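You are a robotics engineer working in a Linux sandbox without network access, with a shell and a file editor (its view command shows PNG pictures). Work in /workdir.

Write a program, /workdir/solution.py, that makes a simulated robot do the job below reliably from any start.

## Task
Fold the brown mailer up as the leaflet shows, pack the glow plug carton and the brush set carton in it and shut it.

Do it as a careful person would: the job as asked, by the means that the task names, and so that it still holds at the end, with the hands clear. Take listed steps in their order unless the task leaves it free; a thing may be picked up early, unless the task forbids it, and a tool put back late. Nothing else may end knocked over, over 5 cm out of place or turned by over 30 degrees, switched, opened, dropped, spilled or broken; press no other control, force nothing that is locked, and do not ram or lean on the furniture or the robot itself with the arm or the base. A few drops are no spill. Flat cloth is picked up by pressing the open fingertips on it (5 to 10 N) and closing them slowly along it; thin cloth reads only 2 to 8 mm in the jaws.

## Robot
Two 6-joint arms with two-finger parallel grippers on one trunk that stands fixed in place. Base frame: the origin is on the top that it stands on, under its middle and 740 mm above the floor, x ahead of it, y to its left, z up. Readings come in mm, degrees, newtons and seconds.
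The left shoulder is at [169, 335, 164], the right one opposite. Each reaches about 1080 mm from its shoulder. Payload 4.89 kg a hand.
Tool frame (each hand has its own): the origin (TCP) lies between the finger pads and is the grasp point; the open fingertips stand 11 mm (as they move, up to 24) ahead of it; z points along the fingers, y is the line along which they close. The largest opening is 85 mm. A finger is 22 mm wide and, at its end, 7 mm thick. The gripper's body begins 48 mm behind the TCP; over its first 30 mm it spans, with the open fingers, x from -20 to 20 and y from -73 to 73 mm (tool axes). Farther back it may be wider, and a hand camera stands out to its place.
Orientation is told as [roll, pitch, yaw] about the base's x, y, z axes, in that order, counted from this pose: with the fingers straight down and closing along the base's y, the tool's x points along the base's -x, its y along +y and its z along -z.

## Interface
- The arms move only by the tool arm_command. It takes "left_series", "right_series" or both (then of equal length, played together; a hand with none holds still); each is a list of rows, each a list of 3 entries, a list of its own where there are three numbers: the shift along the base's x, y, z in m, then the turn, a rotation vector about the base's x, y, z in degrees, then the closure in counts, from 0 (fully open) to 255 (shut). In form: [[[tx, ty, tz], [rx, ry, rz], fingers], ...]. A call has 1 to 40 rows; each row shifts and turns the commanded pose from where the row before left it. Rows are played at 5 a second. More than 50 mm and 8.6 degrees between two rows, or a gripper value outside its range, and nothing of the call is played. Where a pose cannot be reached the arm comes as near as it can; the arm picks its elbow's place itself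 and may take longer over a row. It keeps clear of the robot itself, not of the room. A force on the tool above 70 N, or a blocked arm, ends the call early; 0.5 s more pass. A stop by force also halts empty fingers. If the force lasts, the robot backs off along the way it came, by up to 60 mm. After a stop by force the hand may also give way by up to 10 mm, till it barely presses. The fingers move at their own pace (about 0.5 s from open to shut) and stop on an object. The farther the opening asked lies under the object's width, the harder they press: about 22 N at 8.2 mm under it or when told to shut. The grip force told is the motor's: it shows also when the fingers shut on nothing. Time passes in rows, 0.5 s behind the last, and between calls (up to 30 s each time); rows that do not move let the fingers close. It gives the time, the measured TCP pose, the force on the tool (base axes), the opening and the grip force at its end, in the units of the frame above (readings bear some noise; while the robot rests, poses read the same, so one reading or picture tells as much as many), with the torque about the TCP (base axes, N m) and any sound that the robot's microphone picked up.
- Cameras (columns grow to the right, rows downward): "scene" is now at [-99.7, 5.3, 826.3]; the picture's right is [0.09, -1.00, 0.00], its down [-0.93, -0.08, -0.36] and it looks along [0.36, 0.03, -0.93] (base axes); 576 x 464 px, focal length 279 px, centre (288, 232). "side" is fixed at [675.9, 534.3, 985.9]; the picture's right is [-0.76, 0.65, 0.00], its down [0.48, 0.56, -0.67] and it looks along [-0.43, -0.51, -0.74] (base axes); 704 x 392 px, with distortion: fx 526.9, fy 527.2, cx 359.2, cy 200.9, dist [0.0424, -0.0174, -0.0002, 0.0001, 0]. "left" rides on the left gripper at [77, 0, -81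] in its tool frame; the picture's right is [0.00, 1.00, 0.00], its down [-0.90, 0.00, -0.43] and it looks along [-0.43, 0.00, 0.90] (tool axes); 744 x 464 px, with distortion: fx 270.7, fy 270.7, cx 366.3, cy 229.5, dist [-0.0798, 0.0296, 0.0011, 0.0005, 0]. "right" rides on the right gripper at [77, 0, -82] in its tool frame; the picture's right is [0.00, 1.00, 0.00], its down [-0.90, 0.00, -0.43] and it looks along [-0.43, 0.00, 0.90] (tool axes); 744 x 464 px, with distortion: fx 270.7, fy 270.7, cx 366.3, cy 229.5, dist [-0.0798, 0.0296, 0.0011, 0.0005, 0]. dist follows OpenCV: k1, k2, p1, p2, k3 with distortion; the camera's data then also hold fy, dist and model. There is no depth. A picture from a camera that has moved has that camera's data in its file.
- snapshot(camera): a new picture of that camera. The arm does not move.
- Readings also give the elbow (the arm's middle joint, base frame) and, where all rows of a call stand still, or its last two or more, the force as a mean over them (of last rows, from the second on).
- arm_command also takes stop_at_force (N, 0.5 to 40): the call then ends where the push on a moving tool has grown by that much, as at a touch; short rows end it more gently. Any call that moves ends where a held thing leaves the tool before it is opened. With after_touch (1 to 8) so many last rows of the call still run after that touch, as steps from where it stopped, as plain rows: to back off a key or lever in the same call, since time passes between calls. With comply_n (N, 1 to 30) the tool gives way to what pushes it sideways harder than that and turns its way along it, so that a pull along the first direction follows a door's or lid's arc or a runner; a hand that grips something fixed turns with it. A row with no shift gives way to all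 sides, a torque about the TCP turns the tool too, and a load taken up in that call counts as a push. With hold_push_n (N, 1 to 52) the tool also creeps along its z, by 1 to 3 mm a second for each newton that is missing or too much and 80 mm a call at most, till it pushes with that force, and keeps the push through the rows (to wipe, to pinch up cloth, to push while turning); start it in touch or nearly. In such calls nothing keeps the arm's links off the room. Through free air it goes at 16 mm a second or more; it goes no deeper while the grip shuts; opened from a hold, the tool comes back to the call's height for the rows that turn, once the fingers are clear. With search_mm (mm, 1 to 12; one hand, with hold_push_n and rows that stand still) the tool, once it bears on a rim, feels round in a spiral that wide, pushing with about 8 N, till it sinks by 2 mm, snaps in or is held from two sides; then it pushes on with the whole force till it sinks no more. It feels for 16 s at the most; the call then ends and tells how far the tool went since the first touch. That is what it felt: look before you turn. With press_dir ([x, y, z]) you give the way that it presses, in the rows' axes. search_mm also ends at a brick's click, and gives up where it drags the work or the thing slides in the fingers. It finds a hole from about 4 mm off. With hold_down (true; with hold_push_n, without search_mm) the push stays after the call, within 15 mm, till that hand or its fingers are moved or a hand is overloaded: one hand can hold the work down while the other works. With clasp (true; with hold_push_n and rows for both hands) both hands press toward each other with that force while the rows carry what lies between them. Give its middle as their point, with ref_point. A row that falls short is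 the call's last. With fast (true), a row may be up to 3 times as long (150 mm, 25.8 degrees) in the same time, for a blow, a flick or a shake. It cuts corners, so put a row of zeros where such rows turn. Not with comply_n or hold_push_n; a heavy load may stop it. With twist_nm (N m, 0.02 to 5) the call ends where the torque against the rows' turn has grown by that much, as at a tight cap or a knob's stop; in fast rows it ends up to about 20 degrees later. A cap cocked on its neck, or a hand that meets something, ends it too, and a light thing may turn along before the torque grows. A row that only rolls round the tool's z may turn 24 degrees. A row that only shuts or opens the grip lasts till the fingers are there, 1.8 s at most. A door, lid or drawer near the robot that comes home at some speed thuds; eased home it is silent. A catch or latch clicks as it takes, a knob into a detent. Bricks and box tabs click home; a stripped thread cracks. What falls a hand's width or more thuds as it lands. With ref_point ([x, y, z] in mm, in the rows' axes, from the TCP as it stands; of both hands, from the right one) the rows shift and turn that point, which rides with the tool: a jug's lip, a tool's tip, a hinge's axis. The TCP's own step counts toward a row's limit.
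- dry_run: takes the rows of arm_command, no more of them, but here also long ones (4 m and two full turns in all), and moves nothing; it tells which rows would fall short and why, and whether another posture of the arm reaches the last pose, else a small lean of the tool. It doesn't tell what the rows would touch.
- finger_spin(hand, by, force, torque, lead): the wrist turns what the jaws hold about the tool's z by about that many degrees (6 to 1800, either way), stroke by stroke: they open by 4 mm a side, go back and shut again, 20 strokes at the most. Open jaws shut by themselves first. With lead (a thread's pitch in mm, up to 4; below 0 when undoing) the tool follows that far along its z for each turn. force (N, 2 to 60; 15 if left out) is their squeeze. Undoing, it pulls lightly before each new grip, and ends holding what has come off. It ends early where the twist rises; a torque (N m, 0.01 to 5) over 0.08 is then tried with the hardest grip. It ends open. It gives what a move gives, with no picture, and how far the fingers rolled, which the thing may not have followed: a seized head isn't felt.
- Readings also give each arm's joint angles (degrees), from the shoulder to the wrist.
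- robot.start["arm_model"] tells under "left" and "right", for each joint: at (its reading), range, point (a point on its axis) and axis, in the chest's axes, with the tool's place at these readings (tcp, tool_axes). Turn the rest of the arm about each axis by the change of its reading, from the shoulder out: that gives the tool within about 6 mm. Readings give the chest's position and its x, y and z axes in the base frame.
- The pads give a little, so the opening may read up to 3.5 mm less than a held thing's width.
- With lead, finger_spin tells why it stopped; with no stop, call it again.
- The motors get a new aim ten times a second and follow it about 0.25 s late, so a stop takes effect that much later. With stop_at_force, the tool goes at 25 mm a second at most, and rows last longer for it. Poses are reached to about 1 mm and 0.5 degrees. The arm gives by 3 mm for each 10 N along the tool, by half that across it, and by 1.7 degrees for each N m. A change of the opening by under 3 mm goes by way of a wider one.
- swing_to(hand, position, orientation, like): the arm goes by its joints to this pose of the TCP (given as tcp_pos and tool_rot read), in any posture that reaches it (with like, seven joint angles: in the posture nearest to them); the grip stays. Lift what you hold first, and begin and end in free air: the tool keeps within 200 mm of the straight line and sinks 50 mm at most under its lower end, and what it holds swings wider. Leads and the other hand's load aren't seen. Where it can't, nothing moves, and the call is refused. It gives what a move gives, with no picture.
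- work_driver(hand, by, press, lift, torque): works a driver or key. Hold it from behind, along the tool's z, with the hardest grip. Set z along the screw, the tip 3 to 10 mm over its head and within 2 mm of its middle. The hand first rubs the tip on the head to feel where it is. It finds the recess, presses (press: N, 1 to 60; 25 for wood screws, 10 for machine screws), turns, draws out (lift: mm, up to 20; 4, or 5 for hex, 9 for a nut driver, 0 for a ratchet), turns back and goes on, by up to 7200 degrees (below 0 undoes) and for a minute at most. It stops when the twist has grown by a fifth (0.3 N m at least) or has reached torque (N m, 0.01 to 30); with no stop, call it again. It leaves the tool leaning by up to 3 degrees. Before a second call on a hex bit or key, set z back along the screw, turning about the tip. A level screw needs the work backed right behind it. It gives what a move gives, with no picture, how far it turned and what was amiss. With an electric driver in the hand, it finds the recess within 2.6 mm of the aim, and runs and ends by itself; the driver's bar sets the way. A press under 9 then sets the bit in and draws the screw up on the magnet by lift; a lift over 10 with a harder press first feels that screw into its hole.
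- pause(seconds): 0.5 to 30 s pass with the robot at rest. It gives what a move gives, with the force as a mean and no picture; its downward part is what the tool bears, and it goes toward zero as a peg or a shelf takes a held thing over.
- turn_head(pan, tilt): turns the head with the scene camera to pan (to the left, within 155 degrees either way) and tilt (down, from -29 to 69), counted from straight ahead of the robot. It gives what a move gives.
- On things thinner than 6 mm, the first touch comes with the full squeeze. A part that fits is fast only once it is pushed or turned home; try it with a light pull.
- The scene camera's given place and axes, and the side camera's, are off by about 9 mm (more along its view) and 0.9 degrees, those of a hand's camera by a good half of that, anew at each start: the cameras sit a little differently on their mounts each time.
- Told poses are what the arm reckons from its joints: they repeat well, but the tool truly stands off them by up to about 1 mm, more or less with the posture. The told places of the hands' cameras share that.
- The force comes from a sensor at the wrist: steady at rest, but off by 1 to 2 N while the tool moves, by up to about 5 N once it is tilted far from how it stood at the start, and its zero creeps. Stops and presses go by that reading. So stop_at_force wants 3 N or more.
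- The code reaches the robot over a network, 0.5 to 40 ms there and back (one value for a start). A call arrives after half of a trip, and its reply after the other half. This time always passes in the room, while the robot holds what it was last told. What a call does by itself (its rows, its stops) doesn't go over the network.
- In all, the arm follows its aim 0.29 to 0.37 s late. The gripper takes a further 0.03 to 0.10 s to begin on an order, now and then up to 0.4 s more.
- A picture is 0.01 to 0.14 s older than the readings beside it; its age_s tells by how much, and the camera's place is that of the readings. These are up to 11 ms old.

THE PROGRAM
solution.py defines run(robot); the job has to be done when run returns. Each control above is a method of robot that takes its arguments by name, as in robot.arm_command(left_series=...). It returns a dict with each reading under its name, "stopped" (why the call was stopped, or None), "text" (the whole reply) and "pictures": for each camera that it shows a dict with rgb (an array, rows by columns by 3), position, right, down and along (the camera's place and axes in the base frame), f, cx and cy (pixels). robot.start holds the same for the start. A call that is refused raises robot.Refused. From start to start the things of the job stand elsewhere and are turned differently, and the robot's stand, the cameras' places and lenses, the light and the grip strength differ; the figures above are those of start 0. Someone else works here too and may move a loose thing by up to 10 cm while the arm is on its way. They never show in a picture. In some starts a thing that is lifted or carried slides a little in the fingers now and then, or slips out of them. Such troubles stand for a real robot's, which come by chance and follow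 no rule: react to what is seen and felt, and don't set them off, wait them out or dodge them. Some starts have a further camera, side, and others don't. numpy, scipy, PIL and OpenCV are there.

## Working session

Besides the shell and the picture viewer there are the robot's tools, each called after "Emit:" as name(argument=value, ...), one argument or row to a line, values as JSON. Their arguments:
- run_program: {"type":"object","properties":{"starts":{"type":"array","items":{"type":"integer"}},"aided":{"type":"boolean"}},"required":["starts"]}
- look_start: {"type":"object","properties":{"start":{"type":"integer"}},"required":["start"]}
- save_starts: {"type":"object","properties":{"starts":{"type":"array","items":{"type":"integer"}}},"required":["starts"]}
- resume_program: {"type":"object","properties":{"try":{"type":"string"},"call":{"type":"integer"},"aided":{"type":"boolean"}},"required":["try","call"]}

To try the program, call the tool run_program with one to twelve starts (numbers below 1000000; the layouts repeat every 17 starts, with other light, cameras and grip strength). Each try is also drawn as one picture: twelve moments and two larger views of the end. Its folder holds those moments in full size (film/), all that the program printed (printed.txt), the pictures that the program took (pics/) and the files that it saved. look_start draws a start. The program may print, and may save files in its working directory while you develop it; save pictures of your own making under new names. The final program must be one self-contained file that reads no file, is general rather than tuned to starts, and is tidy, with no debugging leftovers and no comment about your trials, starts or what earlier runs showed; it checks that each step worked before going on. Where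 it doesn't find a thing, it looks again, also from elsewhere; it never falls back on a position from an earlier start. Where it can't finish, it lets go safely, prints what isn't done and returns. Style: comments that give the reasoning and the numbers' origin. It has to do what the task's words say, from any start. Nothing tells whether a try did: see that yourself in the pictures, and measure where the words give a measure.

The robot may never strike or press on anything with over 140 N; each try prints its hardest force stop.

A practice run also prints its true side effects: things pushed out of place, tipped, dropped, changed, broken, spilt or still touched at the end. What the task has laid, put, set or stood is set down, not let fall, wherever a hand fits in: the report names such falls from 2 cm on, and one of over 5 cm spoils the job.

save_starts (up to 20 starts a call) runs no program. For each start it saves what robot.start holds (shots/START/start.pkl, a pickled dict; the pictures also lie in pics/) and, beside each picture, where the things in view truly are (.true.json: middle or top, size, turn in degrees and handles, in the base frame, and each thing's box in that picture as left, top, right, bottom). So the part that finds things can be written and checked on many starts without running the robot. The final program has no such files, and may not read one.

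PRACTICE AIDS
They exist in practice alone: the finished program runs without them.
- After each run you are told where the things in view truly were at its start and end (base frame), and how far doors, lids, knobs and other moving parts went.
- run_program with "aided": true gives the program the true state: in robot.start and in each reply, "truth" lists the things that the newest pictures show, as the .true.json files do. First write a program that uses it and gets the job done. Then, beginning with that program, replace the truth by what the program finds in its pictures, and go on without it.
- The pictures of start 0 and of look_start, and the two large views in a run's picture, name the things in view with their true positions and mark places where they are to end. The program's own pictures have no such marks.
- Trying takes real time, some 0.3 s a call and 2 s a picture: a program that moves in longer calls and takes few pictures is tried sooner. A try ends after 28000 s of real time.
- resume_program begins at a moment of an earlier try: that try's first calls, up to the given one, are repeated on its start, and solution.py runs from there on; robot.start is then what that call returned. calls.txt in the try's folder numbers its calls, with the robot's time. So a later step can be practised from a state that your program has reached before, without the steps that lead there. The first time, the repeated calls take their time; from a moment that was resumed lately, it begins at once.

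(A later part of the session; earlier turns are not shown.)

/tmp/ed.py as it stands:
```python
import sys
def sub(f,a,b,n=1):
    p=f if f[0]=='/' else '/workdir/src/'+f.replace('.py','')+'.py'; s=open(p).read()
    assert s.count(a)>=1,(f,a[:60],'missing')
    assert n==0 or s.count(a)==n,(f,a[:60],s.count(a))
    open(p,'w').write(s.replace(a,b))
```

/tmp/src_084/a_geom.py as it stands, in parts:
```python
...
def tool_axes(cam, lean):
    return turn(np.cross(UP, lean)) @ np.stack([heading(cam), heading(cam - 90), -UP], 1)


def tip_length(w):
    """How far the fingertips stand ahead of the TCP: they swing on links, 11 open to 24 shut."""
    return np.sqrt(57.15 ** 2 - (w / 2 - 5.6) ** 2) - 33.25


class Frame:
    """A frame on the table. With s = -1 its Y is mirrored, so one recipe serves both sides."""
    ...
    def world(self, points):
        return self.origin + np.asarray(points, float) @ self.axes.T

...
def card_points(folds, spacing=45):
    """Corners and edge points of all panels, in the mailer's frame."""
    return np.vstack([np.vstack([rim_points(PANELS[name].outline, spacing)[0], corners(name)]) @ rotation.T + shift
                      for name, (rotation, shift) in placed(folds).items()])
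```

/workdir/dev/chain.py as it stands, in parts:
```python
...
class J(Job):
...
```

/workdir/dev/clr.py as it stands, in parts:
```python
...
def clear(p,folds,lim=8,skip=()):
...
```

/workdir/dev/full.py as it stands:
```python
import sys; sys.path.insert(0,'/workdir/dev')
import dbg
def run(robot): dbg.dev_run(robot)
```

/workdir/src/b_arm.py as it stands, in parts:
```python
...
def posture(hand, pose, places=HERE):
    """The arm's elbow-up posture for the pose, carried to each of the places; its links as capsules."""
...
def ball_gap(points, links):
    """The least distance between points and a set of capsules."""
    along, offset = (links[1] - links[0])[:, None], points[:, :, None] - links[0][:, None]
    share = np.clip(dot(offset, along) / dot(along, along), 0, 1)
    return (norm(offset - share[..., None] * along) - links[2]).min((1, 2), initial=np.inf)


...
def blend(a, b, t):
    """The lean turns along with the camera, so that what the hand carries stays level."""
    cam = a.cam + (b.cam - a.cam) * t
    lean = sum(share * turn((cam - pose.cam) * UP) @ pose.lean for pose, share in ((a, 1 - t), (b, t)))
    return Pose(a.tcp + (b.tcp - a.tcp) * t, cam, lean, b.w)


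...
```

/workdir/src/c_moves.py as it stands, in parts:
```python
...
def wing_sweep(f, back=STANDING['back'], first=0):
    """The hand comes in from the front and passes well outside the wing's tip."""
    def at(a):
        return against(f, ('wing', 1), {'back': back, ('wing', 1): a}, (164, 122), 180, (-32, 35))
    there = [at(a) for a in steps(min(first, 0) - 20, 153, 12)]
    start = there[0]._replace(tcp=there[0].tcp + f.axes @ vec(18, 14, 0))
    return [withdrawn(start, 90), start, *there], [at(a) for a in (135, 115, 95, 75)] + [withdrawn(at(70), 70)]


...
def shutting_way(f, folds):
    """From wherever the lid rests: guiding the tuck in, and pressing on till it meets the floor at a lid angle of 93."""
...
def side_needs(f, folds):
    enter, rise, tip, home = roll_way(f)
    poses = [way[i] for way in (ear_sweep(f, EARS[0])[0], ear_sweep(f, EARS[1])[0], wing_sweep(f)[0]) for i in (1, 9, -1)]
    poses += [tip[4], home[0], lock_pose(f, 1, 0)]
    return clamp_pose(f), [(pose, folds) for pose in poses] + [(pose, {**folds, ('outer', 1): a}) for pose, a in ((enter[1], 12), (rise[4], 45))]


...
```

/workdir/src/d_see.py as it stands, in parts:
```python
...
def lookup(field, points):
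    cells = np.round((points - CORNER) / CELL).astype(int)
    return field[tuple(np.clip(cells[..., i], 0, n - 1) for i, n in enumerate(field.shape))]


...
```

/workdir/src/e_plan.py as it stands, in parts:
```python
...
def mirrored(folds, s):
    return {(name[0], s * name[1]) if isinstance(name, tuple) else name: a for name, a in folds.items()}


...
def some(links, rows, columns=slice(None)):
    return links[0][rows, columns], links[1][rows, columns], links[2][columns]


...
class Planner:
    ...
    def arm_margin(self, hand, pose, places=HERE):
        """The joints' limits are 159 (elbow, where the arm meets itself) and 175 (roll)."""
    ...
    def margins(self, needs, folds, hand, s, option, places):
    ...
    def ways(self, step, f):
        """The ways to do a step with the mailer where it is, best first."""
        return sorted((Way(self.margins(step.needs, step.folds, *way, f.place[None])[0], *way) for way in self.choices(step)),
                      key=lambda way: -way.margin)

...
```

```bash
cd /workdir && cat > /tmp/a4.py <<'E'
import sys; sys.path.insert(0,'/workdir/dev')
from chain import *
import builtins
j=J(3); pl=j.planner
folds={**j.folds,'front':80,'back':91,'tuck':8,('front ear',1):-32,('front ear',-1):-32,('back ear',1):-34,('back ear',-1):-34}
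for p,hand,s in (((110,-126,-50),'left',1),((162,-108,-130),'right',1),((234,143.5,140),'left',-1)):
    f=Frame(*p,s); hold,work=side_needs(f,mirrored(folds,s))
    builtins.print(p,pl.margins(side_needs,folds,hand,s,(),vec(*p)[None]))
    pts=Frame(*p).world(card_points(folds,8)); pts=pts[pts[:,2]>12]
    for h,pose in [(OTHER[hand],hold)]+[(hand,w[0]) for w in work]:
        links=posture(h,pose).links
        g=[ball_gap(pts[None],some(links,slice(None),slice(i,i+1)))[0] for i in range(4,7)]
        builtins.print('  ',h,np.round(g),'room',[int(min(lookup(pl.room.free,np.linspace(links[0][0,i],links[1][0,i],2)))-links[2][i]) for i in range(5,9)],pl.arm_margin(h,pose)[0].round(), gap(links,posture(OTHER[hand],hold).links,GUARDS).round())
E
python3 /tmp/a4.py
```

```text
(110, -126, -50) [-8.9]
   right [34. 18. 48.] room [335, 403, 335, 326] [21.] [-168.]
   left [257. 136. 135.] room [23, 26, 23, 59] [-3.] [180.]
   left [278. 177. 160.] room [146, 103, 97, 78] [78.] [161.]
   left [227. 136. 114.] room [146, 164, 158, 144] [64.] [88.]
   left [292. 227. 193.] room [256, 243, 206, 178] [35.] [108.]
   left [283. 207. 162.] room [203, 197, 161, 134] [75.] [121.]
   left [234. 174. 107.] room [190, 242, 204, 180] [37.] [54.]
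   left [281. 186. 173.] room [149, 171, 146, 122] [111.] [150.]
   left [293. 209. 208.] room [222, 216, 187, 158] [51.] [122.]
   left [245. 180. 165.] room [203, 260, 232, 206] [55.] [59.]
   left [246. 186. 117.] room [225, 295, 236, 202] [72.] [54.]
   left [193. 162.  81.] room [230, 326, 236, 198] [34.] [37.]
   left [134. 115. 113.] room [182, 284, 205, 169] [31.] [61.]
   left [335. 238. 215.] room [184, 113, 58, 35] [36.] [239.]
   left [339. 242. 209.] room [206, 176, 129, 99] [99.] [185.]
(162, -108, -130) [3.6]
   left [204. 118.  63.] room [209, 289, 206, 184] [17.] [-168.]
   right [234. 142. 139.] room [205, 128, 134, 149] [4.] [123.]
   right [207. 142. 141.] room [194, 98, 96, 111] [71.] [124.]
   right [162.  91.  88.] room [225, 129, 127, 140] [91.] [88.]
   right [174. 118. 109.] room [190, 107, 76, 57] [34.] [108.]
   right [177. 104.  98.] room [234, 136, 104, 86] [62.] [121.]
   right [143.  55.  53.] room [263, 180, 149, 130] [66.] [54.]
   right [244. 170. 169.] room [241, 165, 163, 191] [68.] [128.]
   right [240. 185. 185.] room [194, 120, 118, 149] [89.] [122.]
   right [204. 147. 147.] room [213, 151, 149, 180] [73.] [59.]
   right [157.  86.  85.] room [292, 236, 187, 164] [48.] [54.]
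   right [107.  49.  48.] room [294, 252, 185, 167] [15.] [37.]
   right [100.  53.  48.] room [205, 153, 135, 139] [4.] [13.]
   right [224. 161. 156.] room [194, 102, 54, 40] [15.] [123.]
   right [232. 158. 152.] room [241, 160, 112, 94] [73.] [127.]
(234, 143.5, 140) [-15.]
   right [196.  99.  63.] room [194, 202, 117, 100] [100.] [-168.]
   left [233. 142. 139.] room [202, 116, 96, 103] [23.] [117.]
   left [204. 142. 141.] room [178, 153, 132, 126] [81.] [122.]
   left [159.  90.  87.] room [164, 104, 90, 113] [34.] [88.]
   left [171. 118. 110.] room [117, 30, -1, 20] [-22.] [108.]
   left [174. 103.  98.] room [164, 93, 66, 69] [14.] [121.]
   left [139.  55.  52.] room [193, 97, 66, 82] [12.] [54.]
   left [241. 169. 168.] room [192, 147, 146, 153] [84.] [126.]
   left [236. 185. 185.] room [123, 70, 70, 120] [40.] [122.]
   left [200. 147. 147.] room [139, 64, 60, 118] [39.] [59.]
   left [153.  85.  85.] room [226, 143, 97, 102] [48.] [54.]
   left [103.  49.  48.] room [239, 152, 96, 100] [25.] [36.]
   left [93. 52. 48.] room [151, 54, 52, 87] [1.] [9.]
   left [221. 160. 155.] room [184, 164, 141, 132] [102.] [121.]
   left [230. 157. 151.] room [192, 144, 120, 120] [71.] [126.]
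```

```bash
cd /workdir && cat > /tmp/e2.py <<'E'
import sys; sys.path.insert(0,'/tmp')
from ed import sub
sub('b_arm','27, 27, 25, 10,','27, 12, 20, 10,')
sub('e_plan','''        best, found = self.ways(step, f)[0].margin - 22, None
''','''        now = self.ways(step, f)[0].margin
        best, found = now - 22, None
''')
sub('e_plan','rated[new[rated[new] < 3]] = -np.inf','rated[new[rated[new] < max(3, now + 2)]] = -np.inf')
E
python3 /tmp/e2.py; cat dev/clr.py | head -30; cat > /tmp/a5.py <<'E'
import sys; sys.path.insert(0,'/workdir/dev')
from clr import *
f=Frame(0,0,0)
for assumed,true in ((91,91),(91,83),(83,83)):
    there,back=wing_sweep(f,assumed,0)
    print(assumed,true,[ (p.tcp+24*tool_axes(p.cam,p.lean)[:,2]).round() for p in there[:4]])
    for t in np.linspace(0,1,7):
        print('   ',clear(blend(there[0],there[1],t),{'front':90,'back':true,'tuck':8},25))
for b in (90,85):
    g,p=shutting_way(f,{'back':b,'lid':-24,'tuck':63})
    print([ (q.tcp+tip_length(q.w)*tool_axes(q.cam,q.lean)[:,2]).round()[[0,2]].tolist()+[round(q.lean[0])] for q in g])
E
python3 /tmp/a5.py; (OMP_NUM_THREADS=1 timeout 560 python3 dev/chain.py 3 2 > /tmp/c1.txt 2>&1 &  OMP_NUM_THREADS=1 timeout 560 python3 dev/chain.py 7 14 > /tmp/c2.txt 2>&1; wait); cat /tmp/c1.txt /tmp/c2.txt
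```

```text
"""clearance of the gripper's point cloud from the panels"""
import sys; sys.path.insert(0,'/workdir/dev')
from dbg import *
from geo import cloud
def pdist(P,n,T):
    R,t=T[n]; q=(P-t)@R; out=np.array(PANELS[n].outline,float); e=np.roll(out,-1,0)-out
    d=q[:,None,:2]-out; k=np.clip((d*e).sum(-1)/(e*e).sum(-1),0,1); de=np.linalg.norm(d-k[...,None]*e,axis=-1).min(1)
    cr=d[...,0]*e[:,1]-d[...,1]*e[:,0]; de[(cr>0).all(1)|(cr<0).all(1)]=0
    return np.hypot(de,q[:,2]-1.5).min()-1.5
def wcloud(p): R=tool_axes(p.cam,p.lean); return {k:p.tcp+v@R.T for k,v in cloud(p.w).items()}
def clear(p,folds,lim=8,skip=()):
    T=placed(folds); out=[]
    for k,P in wcloud(p).items():
        if P[:,2].min()<lim and k!='pad': out.append((round(P[:,2].min()),k+'-table'))
        for n in PANELS:
            if n in skip: continue
            d=pdist(P,n,T)
            if d<lim: out.append((round(d),k+'-'+short(n)))
    return ' '.join(f'{b}:{a}' for a,b in sorted(out))
def between(p,q):
    from scipy.spatial import cKDTree
    return round(cKDTree(np.vstack(list(wcloud(p).values()))).query(np.vstack(list(wcloud(q).values())))[0].min())
F0=Frame(0,0,0)
91 91 [array([ 57., 176., 173.]), array([102., 127., 112.]), array([ 84., 113., 112.]), array([ 76., 119., 112.])]
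    
    
    pad-w+:19
    pad-w+:18 link-w+:22
    link-w+:12 pad-w+:18
    link-w+:11 pad-w+:18
    link-w+:7 body-w+:19 pad-w+:20
91 83 [array([ 57., 176., 173.]), array([102., 127., 112.]), array([ 84., 113., 112.]), array([ 76., 119., 112.])]
    
    
    pad-w+:19
    pad-w+:8
    pad-w+:4 link-w+:13
    link-w+:1 pad-w+:4
    link-w+:-1 pad-w+:4
83 83 [array([ 72., 176., 167.]), array([117., 127., 107.]), array([ 99., 113., 107.]), array([ 92., 119., 107.])]
    
    
    pad-w+:17
    pad-w+:14 link-w+:19
    link-w+:8 pad-w+:14
    link-w+:4 pad-w+:14
    link-w+:4 pad-w+:17 body-w+:18
[[97.0, 242.0, 25], [97.0, 192.0, 25], [73.0, 179.0, 25], [30.0, 165.0, 25], [-2.0, 141.0, 16], [-11.0, 128.0, 7], [-17.0, 117.0, -3], [-18.0, 105.0, -9], [-20.0, 98.0, -16], [-23.0, 92.0, -15], [-28.0, 87.0, -14]]
[[113.0, 240.0, 25], [113.0, 190.0, 25], [87.0, 179.0, 25], [38.0, 167.0, 25], [0.0, 142.0, 16], [-10.0, 129.0, 7], [-17.0, 117.0, -3], [-18.0, 105.0, -9], [-20.0, 98.0, -16], [-23.0, 92.0, -15], [-28.0, 87.0, -14]]
3: tuck_edge-1l=9 >r1(18)162,-144,-60 front_edge-1l=18 >r5(10)180,-144,-170 front+1r=25 back+1r=16 >r1(21)162,-108,-130 >l2(2)216,108,20 side-1r=8 >r2(15)108,-126,-40 side+1l=10 open-1r=25 pack25/17 shut-1r=11 125s
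2: pushl tuck_edge-1l=25 >l2(10)216,108,30 front_edge-1r=25 front-1r=8 back+1l=25 >l1(19)342,54,-40 side+1l=25 >l1(25)342,180,-20 side-1r=20 open+1l=25 pack25/25 shut-1r=11 33s
7: front_edge-1l=9 >l3(4)180,108,160 front-1l=25 tuck_edge+1l=21 >l1(25)252,162,-180 back-1l=23 >l1(24)162,108,130 side-1l=4 >r2(1)126,-126,-40 side+1l=12 open-1r=25 pack25/20 shut-1r=12 127s
14: pushl tuck_edge-1l=25 >l1(18)180,90,50 front_edge+1r=24 >l9(6)306,126,-180 front-1l=25 back-1l=17 >l9(8)216,-108,-30 side+1l=17 >r1(25)342,180,-20 side-1r=20 open+1l=25 pack25/25 shut-1r=11 81s
```

```bash
cd /workdir && sed -i 's/f.axes @ vec(18, 14, 0))/f.axes @ vec(18, 30, 0))/' src/c_moves.py && python3 /tmp/a5.py | head -24 && cp dev/full.py solution.py
```

```text
91 91 [array([ 57., 192., 173.]), array([102., 143., 112.]), array([ 84., 113., 112.]), array([ 76., 119., 112.])]
    
    
    
    
    
    link-w+:19
    link-w+:14
91 83 [array([ 57., 192., 173.]), array([102., 143., 112.]), array([ 84., 113., 112.]), array([ 76., 119., 112.])]
    
    
    
    pad-w+:24
    pad-w+:17
    link-w+:15 pad-w+:15
    link-w+:6 pad-w+:15
83 83 [array([ 72., 192., 167.]), array([117., 143., 107.]), array([ 99., 113., 107.]), array([ 92., 119., 107.])]
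    
    
    
    
    link-w+:24
    link-w+:16
    link-w+:9
```

Emit:
run_program(
  starts=[24,31,26,27,23,25,28,30],
  aided=true,
)

```text
start 24: the program ran to its end; ended at 1122 s after 521 calls; force stops 1, the hardest at 70 N; side effects: none; picture: runs/085_start24/film.png
truly, at the start (base frame, mm): brown mailer middle [62.0, 178.0, 2.0], turned -102.0 degrees; glow plug carton middle [291.0, 394.0, 9.0], turned -128.0 degrees; brown mailer inside top [66.0, 177.0, 3.0], turned -102.0 degrees; brush set carton middle [188.0, -170.0, 10.0], turned -38.0 degrees; leaflet middle [495.0, 74.0, 133.0], turned -109.0 degrees; brown mailer tuck flap middle [309.0, 125.0, 2.0], turned to -0.0 degrees (shut 90.0, open 0.0); brown mailer lid middle [230.0, 142.0, 2.0], turned to -0.0 degrees (shut 90.0, open 0.0); brown mailer right lid wing middle [208.0, 41.0, 2.0], turned to 0.0 degrees (shut 90.0, open 0.0); brown mailer left lid wing middle [252.0, 243.0, 2.0], turned to 0.0 degrees (shut 90.0, open 0.0); notebook middle [610.0, -270.0, 7.0], turned -102.0 degrees
truly, at the end (base frame, mm): brown mailer middle [169.0, -126.0, 2.0], turned -119.0 degrees; glow plug carton middle [169.0, -123.0, 12.0], turned -119.0 degrees; brown mailer inside top [172.0, -128.0, 3.0], turned -119.0 degrees; brush set carton middle [168.0, -127.0, 31.0], turned 61.0 degrees; leaflet middle [495.0, 74.0, 133.0], turned -109.0 degrees; notebook middle [610.0, -270.0, 7.0], turned -102.0 degrees; brown mailer back wall middle [216.0, -152.0, 34.0], turned to 91.2 degrees (shut 90.0, open 0.0); brown mailer right wall top middle [127.0, -203.0, 66.0], turned to 92.4 degrees (shut 90.0, open 0.0); brown mailer lid middle [169.0, -126.0, 64.0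], turned to 91.3 degrees (shut 90.0, open 0.0); brown mailer right lid wing middle [131.0, -196.0, 40.0], turned to 89.1 degrees (shut 90.0, open 0.0); brown mailer right inner wall middle [128.0, -199.0, 34.0], turned to 87.0 degrees (shut 90.0, open 0.0); brown mailer right outer wall middle [125.0, -206.0, 34.0], turned to 89.6 degrees (shut 90.0, open 0.0); brown mailer left wall top middle [211.0, -49.0, 67.0], turned to 84.7 degrees (shut 90.0, open 0.0); brown mailer left back ear middle [237.0, -63.0, 32.0], turned to 89.5 degrees (shut 90.0, open 0.0); brown mailer left lid wing middle [208.0, -56.0, 40.0], turned to 89.1 degrees (shut 90.0, open 0.0); brown mailer left inner wall middle [209.0, -52.0, 35.0], turned to 94.7 degrees (shut 90.0, open 0.0)
truly, parts that move: brown mailer tuck flap turns from 90 (shut) to 0 (open) degrees: -0 at the start, -12.2 to 109.8 on the way, 88.3 at the end; brown mailer lid turns from 90 (shut) to 0 (open) degrees: -0 at the start, -58.8 to 91.4 on the way, 91.3 at the end; brown mailer right lid wing turns from 90 (shut) to 0 (open) degrees: 0 at the start, 0 to 145.7 on the way, 89.1 at the end; brown mailer left lid wing turns from 90 (shut) to 0 (open) degrees: 0 at the start, -4.9 to 152.1 on the way, 89.1 at the end; brown mailer left back ear turns from 90 (shut) to 0 (open) degrees: 0 at the start, -74.9 to 153.7 on the way, 89.5 at the end; brown mailer back wall turns from 90 (shut) to 0 (open) degrees: -0 at the start, -0 to 161.4 on the way, 91.2 at the end; brown mailer right back ear turns from 90 (shut) to 0 (open) degrees: 0 at the start, -74.9 to 150.1 on the way, 89.5 at the end; brown mailer right outer wall turns from 90 (shut) to 0 (open) degrees: -0 at the start, -6.4 to 90.3 on the way, 89.6 at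 the end
#126 264s l13 tip[289.5  39.4  23.2] F[0.4 0.7 0. ] w0.0 oF[1.2 1.6 3.1] el149 j7 83 stopped in row 8 (right hand): the force on the tool passed its limit at 70 N (the readings are from after the stop
#251 next_wall done 955s
#298 692s l5 tip[ 30.9 -87.7  21. ] F[ 5.4 -2.7 34.7] w9.4 oF[-0.5  4.4 27.3] el130 j7 166 heard: click, click
#323 771s r27 tip[-121.8  169.9   26.1] F[ 2.1 -3.4 -0.6] w3.1 oF[ 1.3 -1.6 -0.8] el143 j7 -5 the right forearm leant on something, up to 4 N
#324 772s r1 tip[-121.9  169.6   25.6] F[ 0.7 -3.3  0.9] w3.1 oF[ 1.9 -1.6 -0.4] el144 j7 -4 the right forearm leant on something, up to 8 N
#325 774s r5 tip[-122.4  170.7   94.7] F[ 0.2 -0.2 -0.3] w30.1 oF[ 1.2 -2.  -0.4] el138 j7 -4 the right forearm leant on something, up to 9 N
#364 851s l5 tip[32.9 88.4 27.1] F[-4.5  5.8 33.4] w9.4 oF[ 1.1 -4.3 26.6] el137 j7 32 heard: click, click
#382 next_side done 1557s
#521 shut_lid done 1917s
The mailer is folded, packed and shut.

start 31: the program ran to its end; ended at 832 s after 428 calls; force stops 0; side effects: none; picture: runs/085_start31/film.png
truly, at the start (base frame, mm): brown mailer middle [119.0, -154.0, 2.0], turned -103.0 degrees; glow plug carton middle [140.0, 260.0, 9.0], turned -116.0 degrees; brown mailer inside top [123.0, -155.0, 3.0], turned -103.0 degrees; brush set carton middle [289.0, -406.0, 10.0], turned -130.0 degrees; leaflet middle [519.0, -133.0, 133.0], turned -99.0 degrees; brown mailer left lid wing middle [309.0, -90.0, 2.0], turned to 0.0 degrees (shut 90.0, open 0.0); brown mailer tuck flap middle [365.0, -209.0, 2.0], turned to -0.0 degrees (shut 90.0, open 0.0); brown mailer lid middle [286.0, -191.0, 2.0], turned to -0.0 degrees (shut 90.0, open 0.0); brown mailer left back ear middle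 [226.0, -64.0, 2.0], turned to 0.0 degrees (shut 90.0, open 0.0); brown mailer back wall middle [203.0, -173.0, 2.0], turned to -0.0 degrees (shut 90.0, open 0.0); brown mailer right lid wing middle [264.0, -292.0, 2.0], turned to 0.0 degrees (shut 90.0, open 0.0); brown mailer left outer wall middle [146.0, -33.0, 2.0], turned to -0.0 degrees (shut 90.0, open 0.0); brown mailer left wall top middle [153.0, 2.0, 2.0], turned to 0.0 degrees (shut 90.0, open 0.0)
truly, at the end (base frame, mm): brown mailer middle [165.0, 109.0, 2.0], turned -49.0 degrees; glow plug carton middle [163.0, 108.0, 12.0], turned -50.0 degrees; brown mailer inside top [168.0, 111.0, 3.0], turned -49.0 degrees; brush set carton middle [166.0, 108.0, 31.0], turned -49.0 degrees; leaflet middle [519.0, -133.0, 133.0], turned -99.0 degrees; brown mailer back wall middle [205.0, 143.0, 34.0], turned to 91.2 degrees (shut 90.0, open 0.0); pen pot middle [710.0, 300.0, 49.0], turned -90.0 degrees; brown mailer lid middle [165.0, 109.0, 64.0], turned to 91.3 degrees (shut 90.0, open 0.0); brown mailer right wall top middle [222.0, 42.0, 67.0], turned to 86.5 degrees (shut 90.0, open 0.0); brown mailer left wall top middle [107.0, 175.0, 67.0], turned to 82.4 degrees (shut 90.0, open 0.0); brown mailer right back ear middle [244.0, 62.0, 32.0], turned to 89.5 degrees (shut 90.0, open 0.0); brown mailer left back ear middle [130.0, 194.0, 32.0], turned to 89.5 degrees (shut 90.0, open 0.0); brown mailer right lid wing middle [218.0, 49.0, 40.0], turned to 89.1 degrees (shut 90.0, open 0.0); brown mailer left lid wing middle [113.0, 170.0, 40.0], turned to 89.1 degrees (shut 90.0, open 0.0); brown mailer right inner wall middle [220.0, 45.0, 35.0], turned to 92.9 degrees (shut 90.0, open 0.0); brown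 mailer left inner wall middle [110.0, 172.0, 35.0], turned to 97.0 degrees (shut 90.0, open 0.0)
truly, parts that move: brown mailer left lid wing turns from 90 (shut) to 0 (open) degrees: 0 at the start, 0 to 145.5 on the way, 89.1 at the end; brown mailer tuck flap turns from 90 (shut) to 0 (open) degrees: -0 at the start, -12.4 to 109.8 on the way, 88.3 at the end; brown mailer lid turns from 90 (shut) to 0 (open) degrees: -0 at the start, -58.3 to 91.4 on the way, 91.3 at the end; brown mailer left back ear turns from 90 (shut) to 0 (open) degrees: 0 at the start, -68.1 to 149 on the way, 89.5 at the end; brown mailer back wall turns from 90 (shut) to 0 (open) degrees: -0 at the start, -0 to 159.5 on the way, 91.2 at the end; brown mailer right lid wing turns from 90 (shut) to 0 (open) degrees: 0 at the start, 0 to 151.2 on the way, 89.1 at the end; brown mailer left outer wall turns from 90 (shut) to 0 (open) degrees: -0 at the start, -0 to 90.2 on the way, 89.6 at the end; brown mailer left wall top turns from 90 (shut) to 0 (open) degrees: 0 at the start, 0 to 88.8 on the way, 82.4 at the end
Trying again: no place was found where the arms can do the next step
Trying again: no place was found where the arms can do the next step
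Trying again: no place was found where the arms can do the next step
Trying again: no place was found where the arms can do the next step
Trying again: no place was found where the arms can do the next step
Trying again: no place was found where the arms can do the next step
#197 next_wall done 641s
#244 476s l5 tip[32.9 87.7 25.6] F[-1.6  3.7 32. ] w9.5 oF[-2.2 -3.1 26.5] el136 j7 31 heard: click, click
#309 621s r5 tip[ 31.7 -87.7  26.4] F[-2.6 -5.  35.8] w9.5 oF[ 2.8  0.9 24.7] el140 j7 16 heard: click, click
#327 next_side done 1144s
#428 shut_lid done 1470s
The mailer is folded, packed and shut.

start 26: the program ran to its end; ended at 365 s after 4761 calls; force stops 0; side effects: post box right back ear is still touched; post box right side is still touched; picture: runs/085_start26/film.png
truly, at the start (base frame, mm): brown mailer middle [134.0, -173.0, 2.0], turned -60.0 degrees; glow plug carton middle [95.0, 190.0, 9.0], turned 65.0 degrees; brown mailer inside top [137.0, -171.0, 3.0], turned -60.0 degrees; brush set carton middle [271.0, -415.0, 10.0], turned 157.0 degrees; leaflet middle [521.0, -126.0, 133.0], turned -103.0 degrees; brown mailer tuck flap middle [353.0, -47.0, 2.0], turned to -0.0 degrees (shut 90.0, open 0.0); brown mailer right lid wing middle [334.0, -177.0, 2.0], turned to 0.0 degrees (shut 90.0, open 0.0); brown mailer lid middle [282.0, -87.0, 2.0], turned to -0.0 degrees (shut 90.0, open 0.0); brown mailer left lid wing middle [231.0, 2.0, 2.0], turned to 0.0 degrees (shut 90.0, open 0.0); brown mailer back wall middle [209.0, -130.0, 2.0], turned to -0.0 degrees (shut 90.0, open 0.0); brown mailer right back ear middle [263.0, -227.0, 2.0], turned to 0.0 degrees (shut 90.0, open 0.0); brown mailer left back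 ear middle [152.0, -34.0, 2.0], turned to 0.0 degrees (shut 90.0, open 0.0); brown mailer right outer wall middle [196.0, -280.0, 2.0], turned to -0.0 degrees (shut 90.0, open 0.0)
truly, at the end (base frame, mm): brown mailer middle [120.0, -158.0, 2.0], turned -60.0 degrees; glow plug carton middle [359.0, -529.0, 9.0], turned -40.0 degrees; brown mailer inside top [124.0, -156.0, 3.0], turned -60.0 degrees; brush set carton middle [271.0, -415.0, 10.0], turned 157.0 degrees; brown mailer right back ear middle [249.0, -213.0, 2.0], turned to -0.0 degrees (shut 90.0, open 0.0); brown mailer right outer wall middle [181.0, -266.0, 2.0], turned to -0.0 degrees (shut 90.0, open 0.0); brown mailer right wall top middle [199.0, -297.0, 2.0], turned to 0.1 degrees (shut 90.0, open 0.0); brown mailer right inner wall middle [216.0, -328.0, 2.0], turned to -0.0 degrees (shut 90.0, open 0.0); brown mailer right lid wing middle [321.0, -164.0, 2.0], turned to -0.0 degrees (shut 90.0, open 0.0); brown mailer back wall middle [196.0, -116.0, 2.0], turned to 0.0 degrees (shut 90.0, open 0.0); brown mailer right front ear middle [101.0, -297.0, 2.0], turned to -0.0 degrees (shut 90.0, open 0.0); brown mailer lid middle [270.0, -74.0, 2.0], turned to -0.0 degrees (shut 90.0, open 0.0); brown mailer front wall middle [45.0, -201.0, 2.0], turned to -0.0 degrees (shut 90.0, open 0.0); brown mailer tuck flap middle [340.0, -34.0, 2.0], turned to 0.0 degrees (shut 90.0, open 0.0); brown mailer left back ear middle [140.0, -20.0, 2.0], turned to -0.0 degrees (shut 90.0, open 0.0); brown mailer left lid wing middle [218.0, 16.0, 2.0], turned to -0.0 degrees (shut 90.0, open 0.0)
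truly, parts that move: brown mailer tuck flap turns from 90 (shut) to 0 (open) degrees: -0 at the start, -0 to -0 on the way, 0 at the end; brown mailer right lid wing turns from 90 (shut) to 0 (open) degrees: 0 at the start, 0 to 0 on the way, -0 at the end; brown mailer lid turns from 90 (shut) to 0 (open) degrees: -0 at the start, -0 to -0 on the way, -0 at the end; brown mailer left lid wing turns from 90 (shut) to 0 (open) degrees: 0 at the start, 0 to 0 on the way, -0 at the end; brown mailer back wall turns from 90 (shut) to 0 (open) degrees: -0 at the start, -0 to -0 on the way, 0 at the end; brown mailer right back ear turns from 90 (shut) to 0 (open) degrees: 0 at the start, 0 to 0 on the way, -0 at the end; brown mailer left back ear turns from 90 (shut) to 0 (open) degrees: 0 at the start, 0 to 0 on the way, -0 at the end; brown mailer right outer wall turns from 90 (shut) to 0 (open) degrees: -0 at the start, -0 to -0 on the way, -0 at the end
he arm would meet the other arm; 
Trying again: the left arm finds no way to where it should go
#1630 212s l2 tip[  65.9 -130.4    3.1] F[ 0.3 -1.   4.3] w0.0 oF[ 0.4 -1.7  2.7] el90 j7 -86 left hand out of reach, approached as far as the arm can: row 2 (row 2: the arm would meet the other arm; 
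Trying again: the left arm finds no way to where it should go
#2012 231s l2 tip[  65.8 -130.3    3.1] F[ 0.2 -0.7  4.7] w0.0 oF[ 0.1 -1.9  2.3] el90 j7 -86 left hand out of reach, approached as far as the arm can: row 2 (row 2: the arm would meet the other arm; 
Trying again: the left arm finds no way to where it should go
#2394 251s l2 tip[  65.3 -131.2    3.1] F[ 0.8 -0.7  4.5] w0.0 oF[ 0.4 -1.9  1.9] el90 j7 -86 left hand out of reach, approached as far as the arm can: row 2 (row 2: the arm would meet the other arm; 
Trying again: the left arm finds no way to where it should go
#2776 270s l2 tip[  65.3 -131.1    3.1] F[ 0.5 -0.6  4.6] w0.0 oF[ 0.4 -1.5  1.8] el90 j7 -86 left hand out of reach, approached as far as the arm can: row 2 (row 2: the arm would meet the other arm; 
Trying again: the left arm finds no way to where it should go
#3158 290s l2 tip[  65.3 -131.1    3.1] F[ 0.5 -0.7  4.8] w0.0 oF[ 0.8 -1.8  1.6] el90 j7 -86 left hand out of reach, approached as far as the arm can: row 2 (row 2: the arm would meet the other arm; 
Trying again: the left arm finds no way to where it should go
#3540 311s l2 tip[  65.3 -131.1    3.1] F[ 0.5 -0.7  5.1] w0.0 oF[-0.4 -1.7  1.8] el90 j7 -86 left hand out of reach, approached as far as the arm can: row 2 (row 2: the arm would meet the other arm; 
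Trying again: the left arm finds no way to where it should go
#3922 328s l2 tip[  65.3 -131.1    3.1] F[ 0.3 -0.6  5. ] w0.0 oF[-0.  -1.6  2.2] el90 j7 -86 left hand out of reach, approached as far as the arm can: row 2 (row 2: the arm would meet the other arm; 
Trying again: the left arm finds no way to where it should go
#4304 346s l2 tip[  65.3 -131.1    3.1] F[ 0.4 -0.5  5. ] w0.0 oF[-0.2 -1.9  2. ] el90 j7 -86 left hand out of reach, approached as far as the arm can: row 2 (row 2: the arm would meet the other arm; 
#4611 360s l2 tip[  65.3 -131.1    3.1] F[ 0.  -0.6  5. ] w0.0 oF[-0.3 -1.2  1.9] el90 j7 -86 left hand out of reach, approached as far as the arm can: row 2 (row 2: the arm would meet the other arm; 
Stopped because too many attempts failed. Not done: raising the front and back walls, folding the sides, opening the lid, packing the cartons, shutting the lid.

start 27: the program ran to its end; ended at 809 s after 409 calls; force stops 0; side effects: none; picture: runs/085_start27/film.png
truly, at the start (base frame, mm): brown mailer middle [142.0, -71.0, 2.0], turned -90.0 degrees; glow plug carton middle [173.0, 218.0, 9.0], turned 7.0 degrees; brown mailer inside top [146.0, -71.0, 3.0], turned -90.0 degrees; brush set carton middle [308.0, -332.0, 10.0], turned -130.0 degrees; leaflet middle [531.0, -168.0, 133.0], turned -108.0 degrees; brown mailer right lid wing middle [313.0, -176.0, 2.0], turned to 0.0 degrees (shut 90.0, open 0.0); brown mailer right back ear middle [227.0, -183.0, 2.0], turned to 0.0 degrees (shut 90.0, open 0.0); brown mailer tuck flap middle [395.0, -73.0, 2.0], turned to -0.0 degrees (shut 90.0, open 0.0); notebook middle [660.0, -520.0, 7.0], turned -102.0 degrees; brown mailer lid middle [314.0, -72.0, 2.0],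 turned to -0.0 degrees (shut 90.0, open 0.0); brown mailer right inner wall middle [141.0, -266.0, 2.0], turned to 0.0 degrees (shut 90.0, open 0.0); brown mailer right wall top middle [142.0, -231.0, 2.0], turned to 0.0 degrees (shut 90.0, open 0.0); pen pot middle [710.0, 300.0, 49.0], turned -90.0 degrees; brown mailer left lid wing middle [314.0, 31.0, 2.0], turned to 0.0 degrees (shut 90.0, open 0.0); brown mailer right outer wall middle [142.0, -195.0, 2.0], turned to -0.0 degrees (shut 90.0, open 0.0); brown mailer back wall middle [229.0, -72.0, 2.0], turned to -0.0 degrees (shut 90.0, open 0.0)
truly, at the end (base frame, mm): brown mailer middle [360.0, 73.0, 2.0], turned -119.0 degrees; glow plug carton middle [358.0, 74.0, 12.0], turned 61.0 degrees; brown mailer inside top [363.0, 71.0, 3.0], turned -119.0 degrees; brush set carton middle [358.0, 74.0, 31.0], turned -119.0 degrees; brown mailer left wall top middle [403.0, 149.0, 67.0], turned to 90.3 degrees (shut 90.0, open 0.0); leaflet middle [539.0, -171.0, 133.0], turned -108.0 degrees; brown mailer left front ear middle [376.0, 164.0, 33.0], turned to 89.5 degrees (shut 90.0, open 0.0); brown mailer left outer wall middle [405.0, 152.0, 34.0], turned to 89.6 degrees (shut 90.0, open 0.0); brown mailer left lid wing middle [400.0, 142.0, 40.0], turned to 89.1 degrees (shut 90.0, open 0.0); brown mailer left inner wall middle [401.0, 146.0, 35.0], turned to 89.1 degrees (shut 90.0, open 0.0); brown mailer left back ear middle [429.0, 135.0, 32.0], turned to 89.5 degrees (shut 90.0, open 0.0); brown mailer lid middle [360.0, 73.0, 64.0], turned to 91.3 degrees (shut 90.0, open 0.0); brown mailer front wall middle [312.0, 100.0, 34.0], turned to 89.1 degrees (shut 90.0, open 0.0); brown mailer tuck flap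 middle [315.0, 98.0, 33.0], turned to 88.3 degrees (shut 90.0, open 0.0); brown mailer back wall middle [406.0, 47.0, 34.0], turned to 91.2 degrees (shut 90.0, open 0.0); pen pot middle [710.0, 300.0, 49.0], turned -90.0 degrees
truly, parts that move: brown mailer right lid wing turns from 90 (shut) to 0 (open) degrees: 0 at the start, 0 to 146.4 on the way, 89.1 at the end; brown mailer right back ear turns from 90 (shut) to 0 (open) degrees: 0 at the start, -71.6 to 147.3 on the way, 89.5 at the end; brown mailer tuck flap turns from 90 (shut) to 0 (open) degrees: -0 at the start, -13.7 to 108.2 on the way, 88.3 at the end; brown mailer lid turns from 90 (shut) to 0 (open) degrees: -0 at the start, -54.2 to 91.4 on the way, 91.3 at the end; brown mailer right inner wall turns from 90 (shut) to 0 (open) degrees: 0 at the start, 0 to 110.5 on the way, 96.7 at the end; brown mailer right wall top turns from 90 (shut) to 0 (open) degrees: 0 at the start, -0.6 to 91.2 on the way, 82.6 at the end; brown mailer left lid wing turns from 90 (shut) to 0 (open) degrees: 0 at the start, 0 to 151.8 on the way, 89.1 at the end; brown mailer right outer wall turns from 90 (shut) to 0 (open) degrees: -0 at the start, -1.8 to 90.4 on the way, 89.6 at the end
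#197 next_wall done 624s
#231 465s r5 tip[ 31.8 -86.6  26.4] F[-1.5 -5.  35. ] w9.6 oF[ 0.7  5.7 29.1] el142 j7 17 heard: click, click
#296 597s l5 tip[30.7 88.2 25.1] F[-4.1  3.7 31.7] w9.6 oF[-0.4 -3.1 24.8] el152 j7 -10 heard: click, click
#314 next_side done 1059s
#409 shut_lid done 1369s
The mailer is folded, packed and shut.

start 23: the program ran to its end; ended at 866 s after 445 calls; force stops 0; side effects: none; picture: runs/085_start23/film.png
truly, at the start (base frame, mm): brown mailer middle [236.0, 11.0, 2.0], turned 74.0 degrees; glow plug carton middle [267.0, -333.0, 9.0], turned -135.0 degrees; brown mailer inside top [232.0, 12.0, 3.0], turned 74.0 degrees; brush set carton middle [226.0, 299.0, 10.0], turned -132.0 degrees; brown mailer right front ear middle [348.0, 95.0, 2.0], turned to -0.0 degrees (shut 90.0, open 0.0); brown mailer right inner wall middle [289.0, 198.0, 2.0], turned to 0.0 degrees (shut 90.0, open 0.0); brown mailer right wall top middle [279.0, 164.0, 2.0], turned to 0.0 degrees (shut 90.0, open 0.0); brown mailer left front ear middle [287.0, -119.0, 2.0], turned to -0.0 degrees (shut 90.0, open 0.0); brown mailer right outer wall middle [269.0, 130.0, 2.0], turned to -0.0 degrees (shut 90.0, open 0.0); brown mailer front wall middle [319.0, -13.0, 2.0], turned to 0.0 degrees (shut 90.0, open 0.0)
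truly, at the end (base frame, mm): brown mailer middle [265.0, -102.0, 2.0], turned -114.0 degrees; glow plug carton middle [340.0, 547.0, 9.0], turned 120.0 degrees; brown mailer inside top [269.0, -103.0, 3.0], turned -114.0 degrees; brush set carton middle [340.0, 390.0, 10.0], turned 20.0 degrees; brown mailer tuck flap middle [311.0, -122.0, 200.0], turned to 7.1 degrees (shut 90.0, open 0.0); brown mailer right lid wing middle [260.0, -187.0, 119.0], turned to 88.1 degrees (shut 90.0, open 0.0); brown mailer lid middle [314.0, -123.0, 119.0], turned to -1.2 degrees (shut 90.0, open 0.0); brown mailer right wall top middle [230.0, -182.0, 67.0], turned to 81.7 degrees (shut 90.0, open 0.0); brown mailer right back ear middle [257.0, -194.0, 32.0], turned to 89.5 degrees (shut 90.0, open 0.0); brown mailer left lid wing middle [323.0, -41.0, 119.0], turned to 91.1 degrees (shut 90.0, open 0.0); brown mailer back wall middle [314.0, -123.0, 34.0], turned to 90.9 degrees (shut 90.0, open 0.0); brown mailer right inner wall middle [231.0, -179.0, 36.0], turned to 97.6 degrees (shut 90.0, open 0.0); brown mailer right outer wall middle [228.0, -185.0, 34.0], turned to 89.6 degrees (shut 90.0, open 0.0); brown mailer right front ear middle [202.0, -170.0, 33.0], turned to 89.5 degrees (shut 90.0, open 0.0); brown mailer left wall top middle [300.0, -21.0, 67.0], turned to 86.3 degrees (shut 90.0, open 0.0); brown mailer left back ear middle [327.0, -33.0, 32.0], turned to 89.5 degrees (shut 90.0, open 0.0)
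truly, parts that move: brown mailer right front ear turns from 90 (shut) to 0 (open) degrees: -0 at the start, -65 to 152 on the way, 89.5 at the end; brown mailer right inner wall turns from 90 (shut) to 0 (open) degrees: 0 at the start, 0 to 110.7 on the way, 97.6 at the end; brown mailer right wall top turns from 90 (shut) to 0 (open) degrees: 0 at the start, -0.6 to 85.7 on the way, 81.7 at the end; brown mailer left front ear turns from 90 (shut) to 0 (open) degrees: -0 at the start, -65 to 152.7 on the way, 89.5 at the end; brown mailer right outer wall turns from 90 (shut) to 0 (open) degrees: -0 at the start, -3.7 to 90.3 on the way, 89.6 at the end; brown mailer front wall turns from 90 (shut) to 0 (open) degrees: 0 at the start, 0 to 157.1 on the way, 90.3 at the end; brown mailer right back ear turns from 90 (shut) to 0 (open) degrees: 0 at the start, -67.7 to 150.2 on the way, 89.5 at the end; brown mailer left inner wall turns from 90 (shut) to 0 (open) degrees: 0 at the start, 0 to 109.8 on the way, 93.1 at the end
Trying again: the brush set carton slipped out of the fingers
#205 next_wall done 631s
#252 489s r5 tip[ 33.3 -87.5  23. ] F[ 2.1  1.6 21. ] w9.6 oF[-0.1  6.7 28.9] el148 j7 -3 heard: click, click
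#317 614s l5 tip[31.1 87.6 22.5] F[-2.3  7.5 25.9] w9.6 oF[-1.6 -2.4 25.9] el135 j7 29 heard: click, click
Stopped because too many attempts failed. Not done: folding the sides, opening the lid, packing the cartons, shutting the lid.

start 25: the program ran to its end; ended at 769 s after 397 calls; force stops 0; side effects: none; picture: runs/085_start25/film.png
truly, at the start (base frame, mm): brown mailer middle [214.0, -66.0, 2.0], turned 116.0 degrees; glow plug carton middle [247.0, -419.0, 9.0], turned 176.0 degrees; brown mailer inside top [210.0, -68.0, 3.0], turned 116.0 degrees; brush set carton middle [132.0, 274.0, 10.0], turned -132.0 degrees; brown mailer left front ear middle [340.0, -128.0, 2.0], turned to -0.0 degrees (shut 90.0, open 0.0); brown mailer front wall middle [291.0, -28.0, 2.0], turned to 0.0 degrees (shut 90.0, open 0.0)
truly, at the end (base frame, mm): brown mailer middle [286.0, 73.0, 2.0], turned -58.0 degrees; brown mailer inside top [289.0, 75.0, 3.0], turned -58.0 degrees; brush set carton middle [285.0, 74.0, 31.0], turned 123.0 degrees; brown mailer left wall top middle [239.0, 147.0, 67.0], turned to 87.2 degrees (shut 90.0, open 0.0); brown mailer left back ear middle [264.0, 163.0, 33.0], turned to 89.5 degrees (shut 90.0, open 0.0); brown mailer back wall middle [331.0, 102.0, 34.0], turned to 90.3 degrees (shut 90.0, open 0.0); brown mailer left lid wing middle [245.0, 142.0, 40.0], turned to 89.1 degrees (shut 90.0, open 0.0); brown mailer lid middle [287.0, 74.0, 64.0], turned to 92.2 degrees (shut 90.0, open 0.0); brown mailer left outer wall middle [237.0, 150.0, 34.0], turned to 89.6 degrees (shut 90.0, open 0.0); brown mailer left inner wall middle [241.0, 144.0, 35.0], turned to 92.2 degrees (shut 90.0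, open 0.0); brown mailer left front ear middle [213.0, 131.0, 33.0], turned to 89.5 degrees (shut 90.0, open 0.0); brown mailer right wall top middle [333.0, -1.0, 67.0], turned to 88.0 degrees (shut 90.0, open 0.0); brown mailer right back ear middle [358.0, 15.0, 33.0], turned to 89.5 degrees (shut 90.0, open 0.0); brown mailer right lid wing middle [330.0, 7.0, 40.0], turned to 89.1 degrees (shut 90.0, open 0.0); brown mailer right front ear middle [307.0, -17.0, 33.0], turned to 89.5 degrees (shut 90.0, open 0.0); brown mailer tuck flap middle [243.0, 46.0, 33.0], turned to 87.3 degrees (shut 90.0, open 0.0)
truly, parts that move: brown mailer left front ear turns from 90 (shut) to 0 (open) degrees: -0 at the start, -61.8 to 152.8 on the way, 89.5 at the end; brown mailer front wall turns from 90 (shut) to 0 (open) degrees: 0 at the start, 0 to 156.1 on the way, 89.9 at the end; brown mailer left inner wall turns from 90 (shut) to 0 (open) degrees: 0 at the start, 0 to 109.1 on the way, 92.2 at the end; brown mailer left wall top turns from 90 (shut) to 0 (open) degrees: 0 at the start, -0.8 to 98.7 on the way, 87.2 at the end; brown mailer left outer wall turns from 90 (shut) to 0 (open) degrees: -0 at the start, -2 to 90 on the way, 89.6 at the end; brown mailer left back ear turns from 90 (shut) to 0 (open) degrees: 0 at the start, -70.4 to 149.6 on the way, 89.5 at the end; brown mailer right front ear turns from 90 (shut) to 0 (open) degrees: -0 at the start, -61.8 to 151.9 on the way, 89.5 at the end; brown mailer right outer wall turns from 90 (shut) to 0 (open) degrees: -0 at the start, -0 to 90.4 on the way, 89.6 at the end
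#179 next_wall done 556s
#213 422s l5 tip[33.8 88.  23.8] F[-1.6  2.3 26.9] w9.7 oF[ 3.5 -3.3 24.4] el139 j7 -14 heard: click, click
#278 557s r5 tip[ 32.1 -87.6  23.7] F[-0.3 -3.7 25.9] w9.7 oF[ 1.7 -0.8 20. ] el140 j7 11 heard: click, click
#296 next_side done 992s
#397 shut_lid done 1286s
The mailer is folded, packed and shut.

start 28: the program ran to its end; ended at 785 s after 408 calls; force stops 0; side effects: none; picture: runs/085_start28/film.png
truly, at the start (base frame, mm): brown mailer middle [265.0, -36.0, 2.0], turned 112.0 degrees; glow plug carton middle [169.0, -330.0, 9.0], turned -170.0 degrees; brown mailer inside top [261.0, -38.0, 3.0], turned 112.0 degrees; brush set carton middle [178.0, 301.0, 10.0], turned -63.0 degrees; brown mailer right front ear middle [302.0, 99.0, 2.0], turned to -0.0 degrees (shut 90.0, open 0.0); brown mailer front wall middle [345.0, -3.0, 2.0], turned to 0.0 degrees (shut 90.0, open 0.0)
truly, at the end (base frame, mm): brown mailer middle [323.0, -88.0, 2.0], turned -99.0 degrees; glow plug carton middle [327.0, -73.0, 12.0], turned -98.0 degrees; brown mailer inside top [327.0, -89.0, 3.0], turned -99.0 degrees; brush set carton middle [323.0, -90.0, 31.0], turned 82.0 degrees; brown mailer right wall top middle [310.0, -175.0, 66.0], turned to 92.3 degrees (shut 90.0, open 0.0); brown mailer right back ear middle [339.0, -179.0, 32.0], turned to 89.5 degrees (shut 90.0, open 0.0); brown mailer right lid wing middle [312.0, -167.0, 40.0], turned to 89.1 degrees (shut 90.0, open 0.0); brown mailer right outer wall middle [309.0, -178.0, 34.0], turned to 89.6 degrees (shut 90.0, open 0.0); brown mailer right inner wall middle [310.0, -171.0, 34.0], turned to 87.1 degrees (shut 90.0, open 0.0); brown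 mailer right front ear middle [280.0, -170.0, 33.0], turned to 89.5 degrees (shut 90.0, open 0.0); brown mailer lid middle [323.0, -88.0, 64.0], turned to 91.3 degrees (shut 90.0, open 0.0); brown mailer back wall middle [376.0, -96.0, 34.0], turned to 91.2 degrees (shut 90.0, open 0.0); brown mailer tuck flap middle [272.0, -80.0, 33.0], turned to 88.3 degrees (shut 90.0, open 0.0); brown mailer front wall middle [269.0, -80.0, 34.0], turned to 89.1 degrees (shut 90.0, open 0.0); brown mailer left wall top middle [336.0, -1.0, 67.0], turned to 90.0 degrees (shut 90.0, open 0.0); brown mailer left lid wing middle [337.0, -9.0, 40.0], turned to 89.1 degrees (shut 90.0, open 0.0)
truly, parts that move: brown mailer right front ear turns from 90 (shut) to 0 (open) degrees: -0 at the start, -60 to 151.9 on the way, 89.5 at the end; brown mailer front wall turns from 90 (shut) to 0 (open) degrees: 0 at the start, 0 to 155.5 on the way, 89.1 at the end; brown mailer left inner wall turns from 90 (shut) to 0 (open) degrees: 0 at the start, 0 to 110.4 on the way, 89.2 at the end; brown mailer left wall top turns from 90 (shut) to 0 (open) degrees: 0 at the start, -0.4 to 98.5 on the way, 90 at the end; brown mailer left outer wall turns from 90 (shut) to 0 (open) degrees: -0 at the start, -3 to 90.3 on the way, 89.6 at the end; brown mailer left front ear turns from 90 (shut) to 0 (open) degrees: -0 at the start, -60 to 150.6 on the way, 89.5 at the end; brown mailer left back ear turns from 90 (shut) to 0 (open) degrees: 0 at the start, -69.6 to 149.8 on the way, 89.4 at the end; brown mailer left lid wing turns from 90 (shut) to 0 (open) degrees: 0 at the start, 0 to 152 on the way, 89.1 at the end
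#196 next_wall done 663s
#218 439s l7 tip[-54.3  51.1  13.1] F[-0.2 -1.3 -0.3] w2.9 oF[-1.3  0.2  0.2] el129 j7 17 the left forearm leant on something, up to 6 N
#230 459s r5 tip[ 34.6 -87.5  24.8] F[-12.6   1.   36.5] w9.6 oF[ 1.9  0.2 23.7] el151 j7 -23 heard: click, click
#296 586s l3 tip[32.6 87.2 27.1] F[-3.1  7.9 47.8] w9.6 oF[-1.1 -1.6 28.7] el134 j7 35 heard: click, click
#313 next_side done 1127s
#408 shut_lid done 1461s
The mailer is folded, packed and shut.

start 30: the program ran to its end; ended at 859 s after 429 calls; force stops 0; side effects: none; picture: runs/085_start30/film.png
truly, at the start (base frame, mm): brown mailer middle [214.0, -26.0, 2.0], turned 105.0 degrees; glow plug carton middle [112.0, -272.0, 9.0], turned 48.0 degrees; brown mailer inside top [210.0, -27.0, 3.0], turned 105.0 degrees; brush set carton middle [166.0, 279.0, 10.0], turned 174.0 degrees; brown mailer right front ear middle [267.0, 104.0, 2.0], turned to -0.0 degrees (shut 90.0, open 0.0)
truly, at the end (base frame, mm): brown mailer middle [277.0, -100.0, 2.0], turned -108.0 degrees; glow plug carton middle [339.0, 527.0, 9.0], turned -140.0 degrees; brown mailer inside top [281.0, -101.0, 3.0], turned -108.0 degrees; brush set carton middle [338.0, -547.0, 10.0], turned -60.0 degrees; brown mailer tuck flap middle [326.0, -116.0, 200.0], turned to 5.3 degrees (shut 90.0, open 0.0); brown mailer right lid wing middle [279.0, -187.0, 119.0], turned to 85.2 degrees (shut 90.0, open 0.0); brown mailer lid middle [328.0, -117.0, 119.0], turned to -1.3 degrees (shut 90.0, open 0.0); brown mailer right wall top middle [249.0, -183.0, 67.0], turned to 86.5 degrees (shut 90.0, open 0.0); brown mailer right back ear middle [277.0, -193.0, 32.0], turned to 89.5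 degrees (shut 90.0, open 0.0); brown mailer left lid wing middle [330.0, -35.0, 119.0], turned to 91.6 degrees (shut 90.0, open 0.0); brown mailer right outer wall middle [248.0, -187.0, 34.0], turned to 89.6 degrees (shut 90.0, open 0.0); brown mailer right inner wall middle [251.0, -180.0, 35.0], turned to 92.9 degrees (shut 90.0, open 0.0); brown mailer back wall middle [328.0, -117.0, 34.0], turned to 90.9 degrees (shut 90.0, open 0.0); brown mailer right front ear middle [221.0, -174.0, 33.0], turned to 89.5 degrees (shut 90.0, open 0.0); brown mailer left wall top middle [305.0, -17.0, 67.0], turned to 85.5 degrees (shut 90.0, open 0.0); brown mailer front wall middle [226.0, -83.0, 34.0], turned to 90.0 degrees (shut 90.0, open 0.0)
truly, parts that move: brown mailer right front ear turns from 90 (shut) to 0 (open) degrees: -0 at the start, -65.5 to 150.6 on the way, 89.5 at the end; brown mailer left inner wall turns from 90 (shut) to 0 (open) degrees: 0 at the start, 0 to 110.4 on the way, 93.8 at the end; brown mailer left wall top turns from 90 (shut) to 0 (open) degrees: 0 at the start, 0 to 99.3 on the way, 85.5 at the end; brown mailer left front ear turns from 90 (shut) to 0 (open) degrees: -0 at the start, -65.5 to 156.5 on the way, 89.5 at the end; brown mailer left outer wall turns from 90 (shut) to 0 (open) degrees: -0 at the start, -0 to 90.4 on the way, 89.6 at the end; brown mailer left back ear turns from 90 (shut) to 0 (open) degrees: 0 at the start, -72 to 154.2 on the way, 89.5 at the end; brown mailer right inner wall turns from 90 (shut) to 0 (open) degrees: 0 at the start, 0 to 109.5 on the way, 92.9 at the end; brown mailer front wall turns from 90 (shut) to 0 (open) degrees: 0 at the start, 0 to 157.2 on the way, 90 at the end
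#189 next_wall done 589s
#236 477s r5 tip[ 32.6 -87.6  25.2] F[-3.8 -0.5 31.9] w9.7 oF[ 1.4  3.8 27.1] el147 j7 -14 heard: click, click
#301 606s l5 tip[31.  87.3 24.5] F[-2.3 10.5 30.9] w9.7 oF[-2.7 -6.9 29.2] el135 j7 29 heard: click, click
Stopped because too many attempts failed. Not done: folding the sides, opening the lid, packing the cartons, shutting the lid.
```

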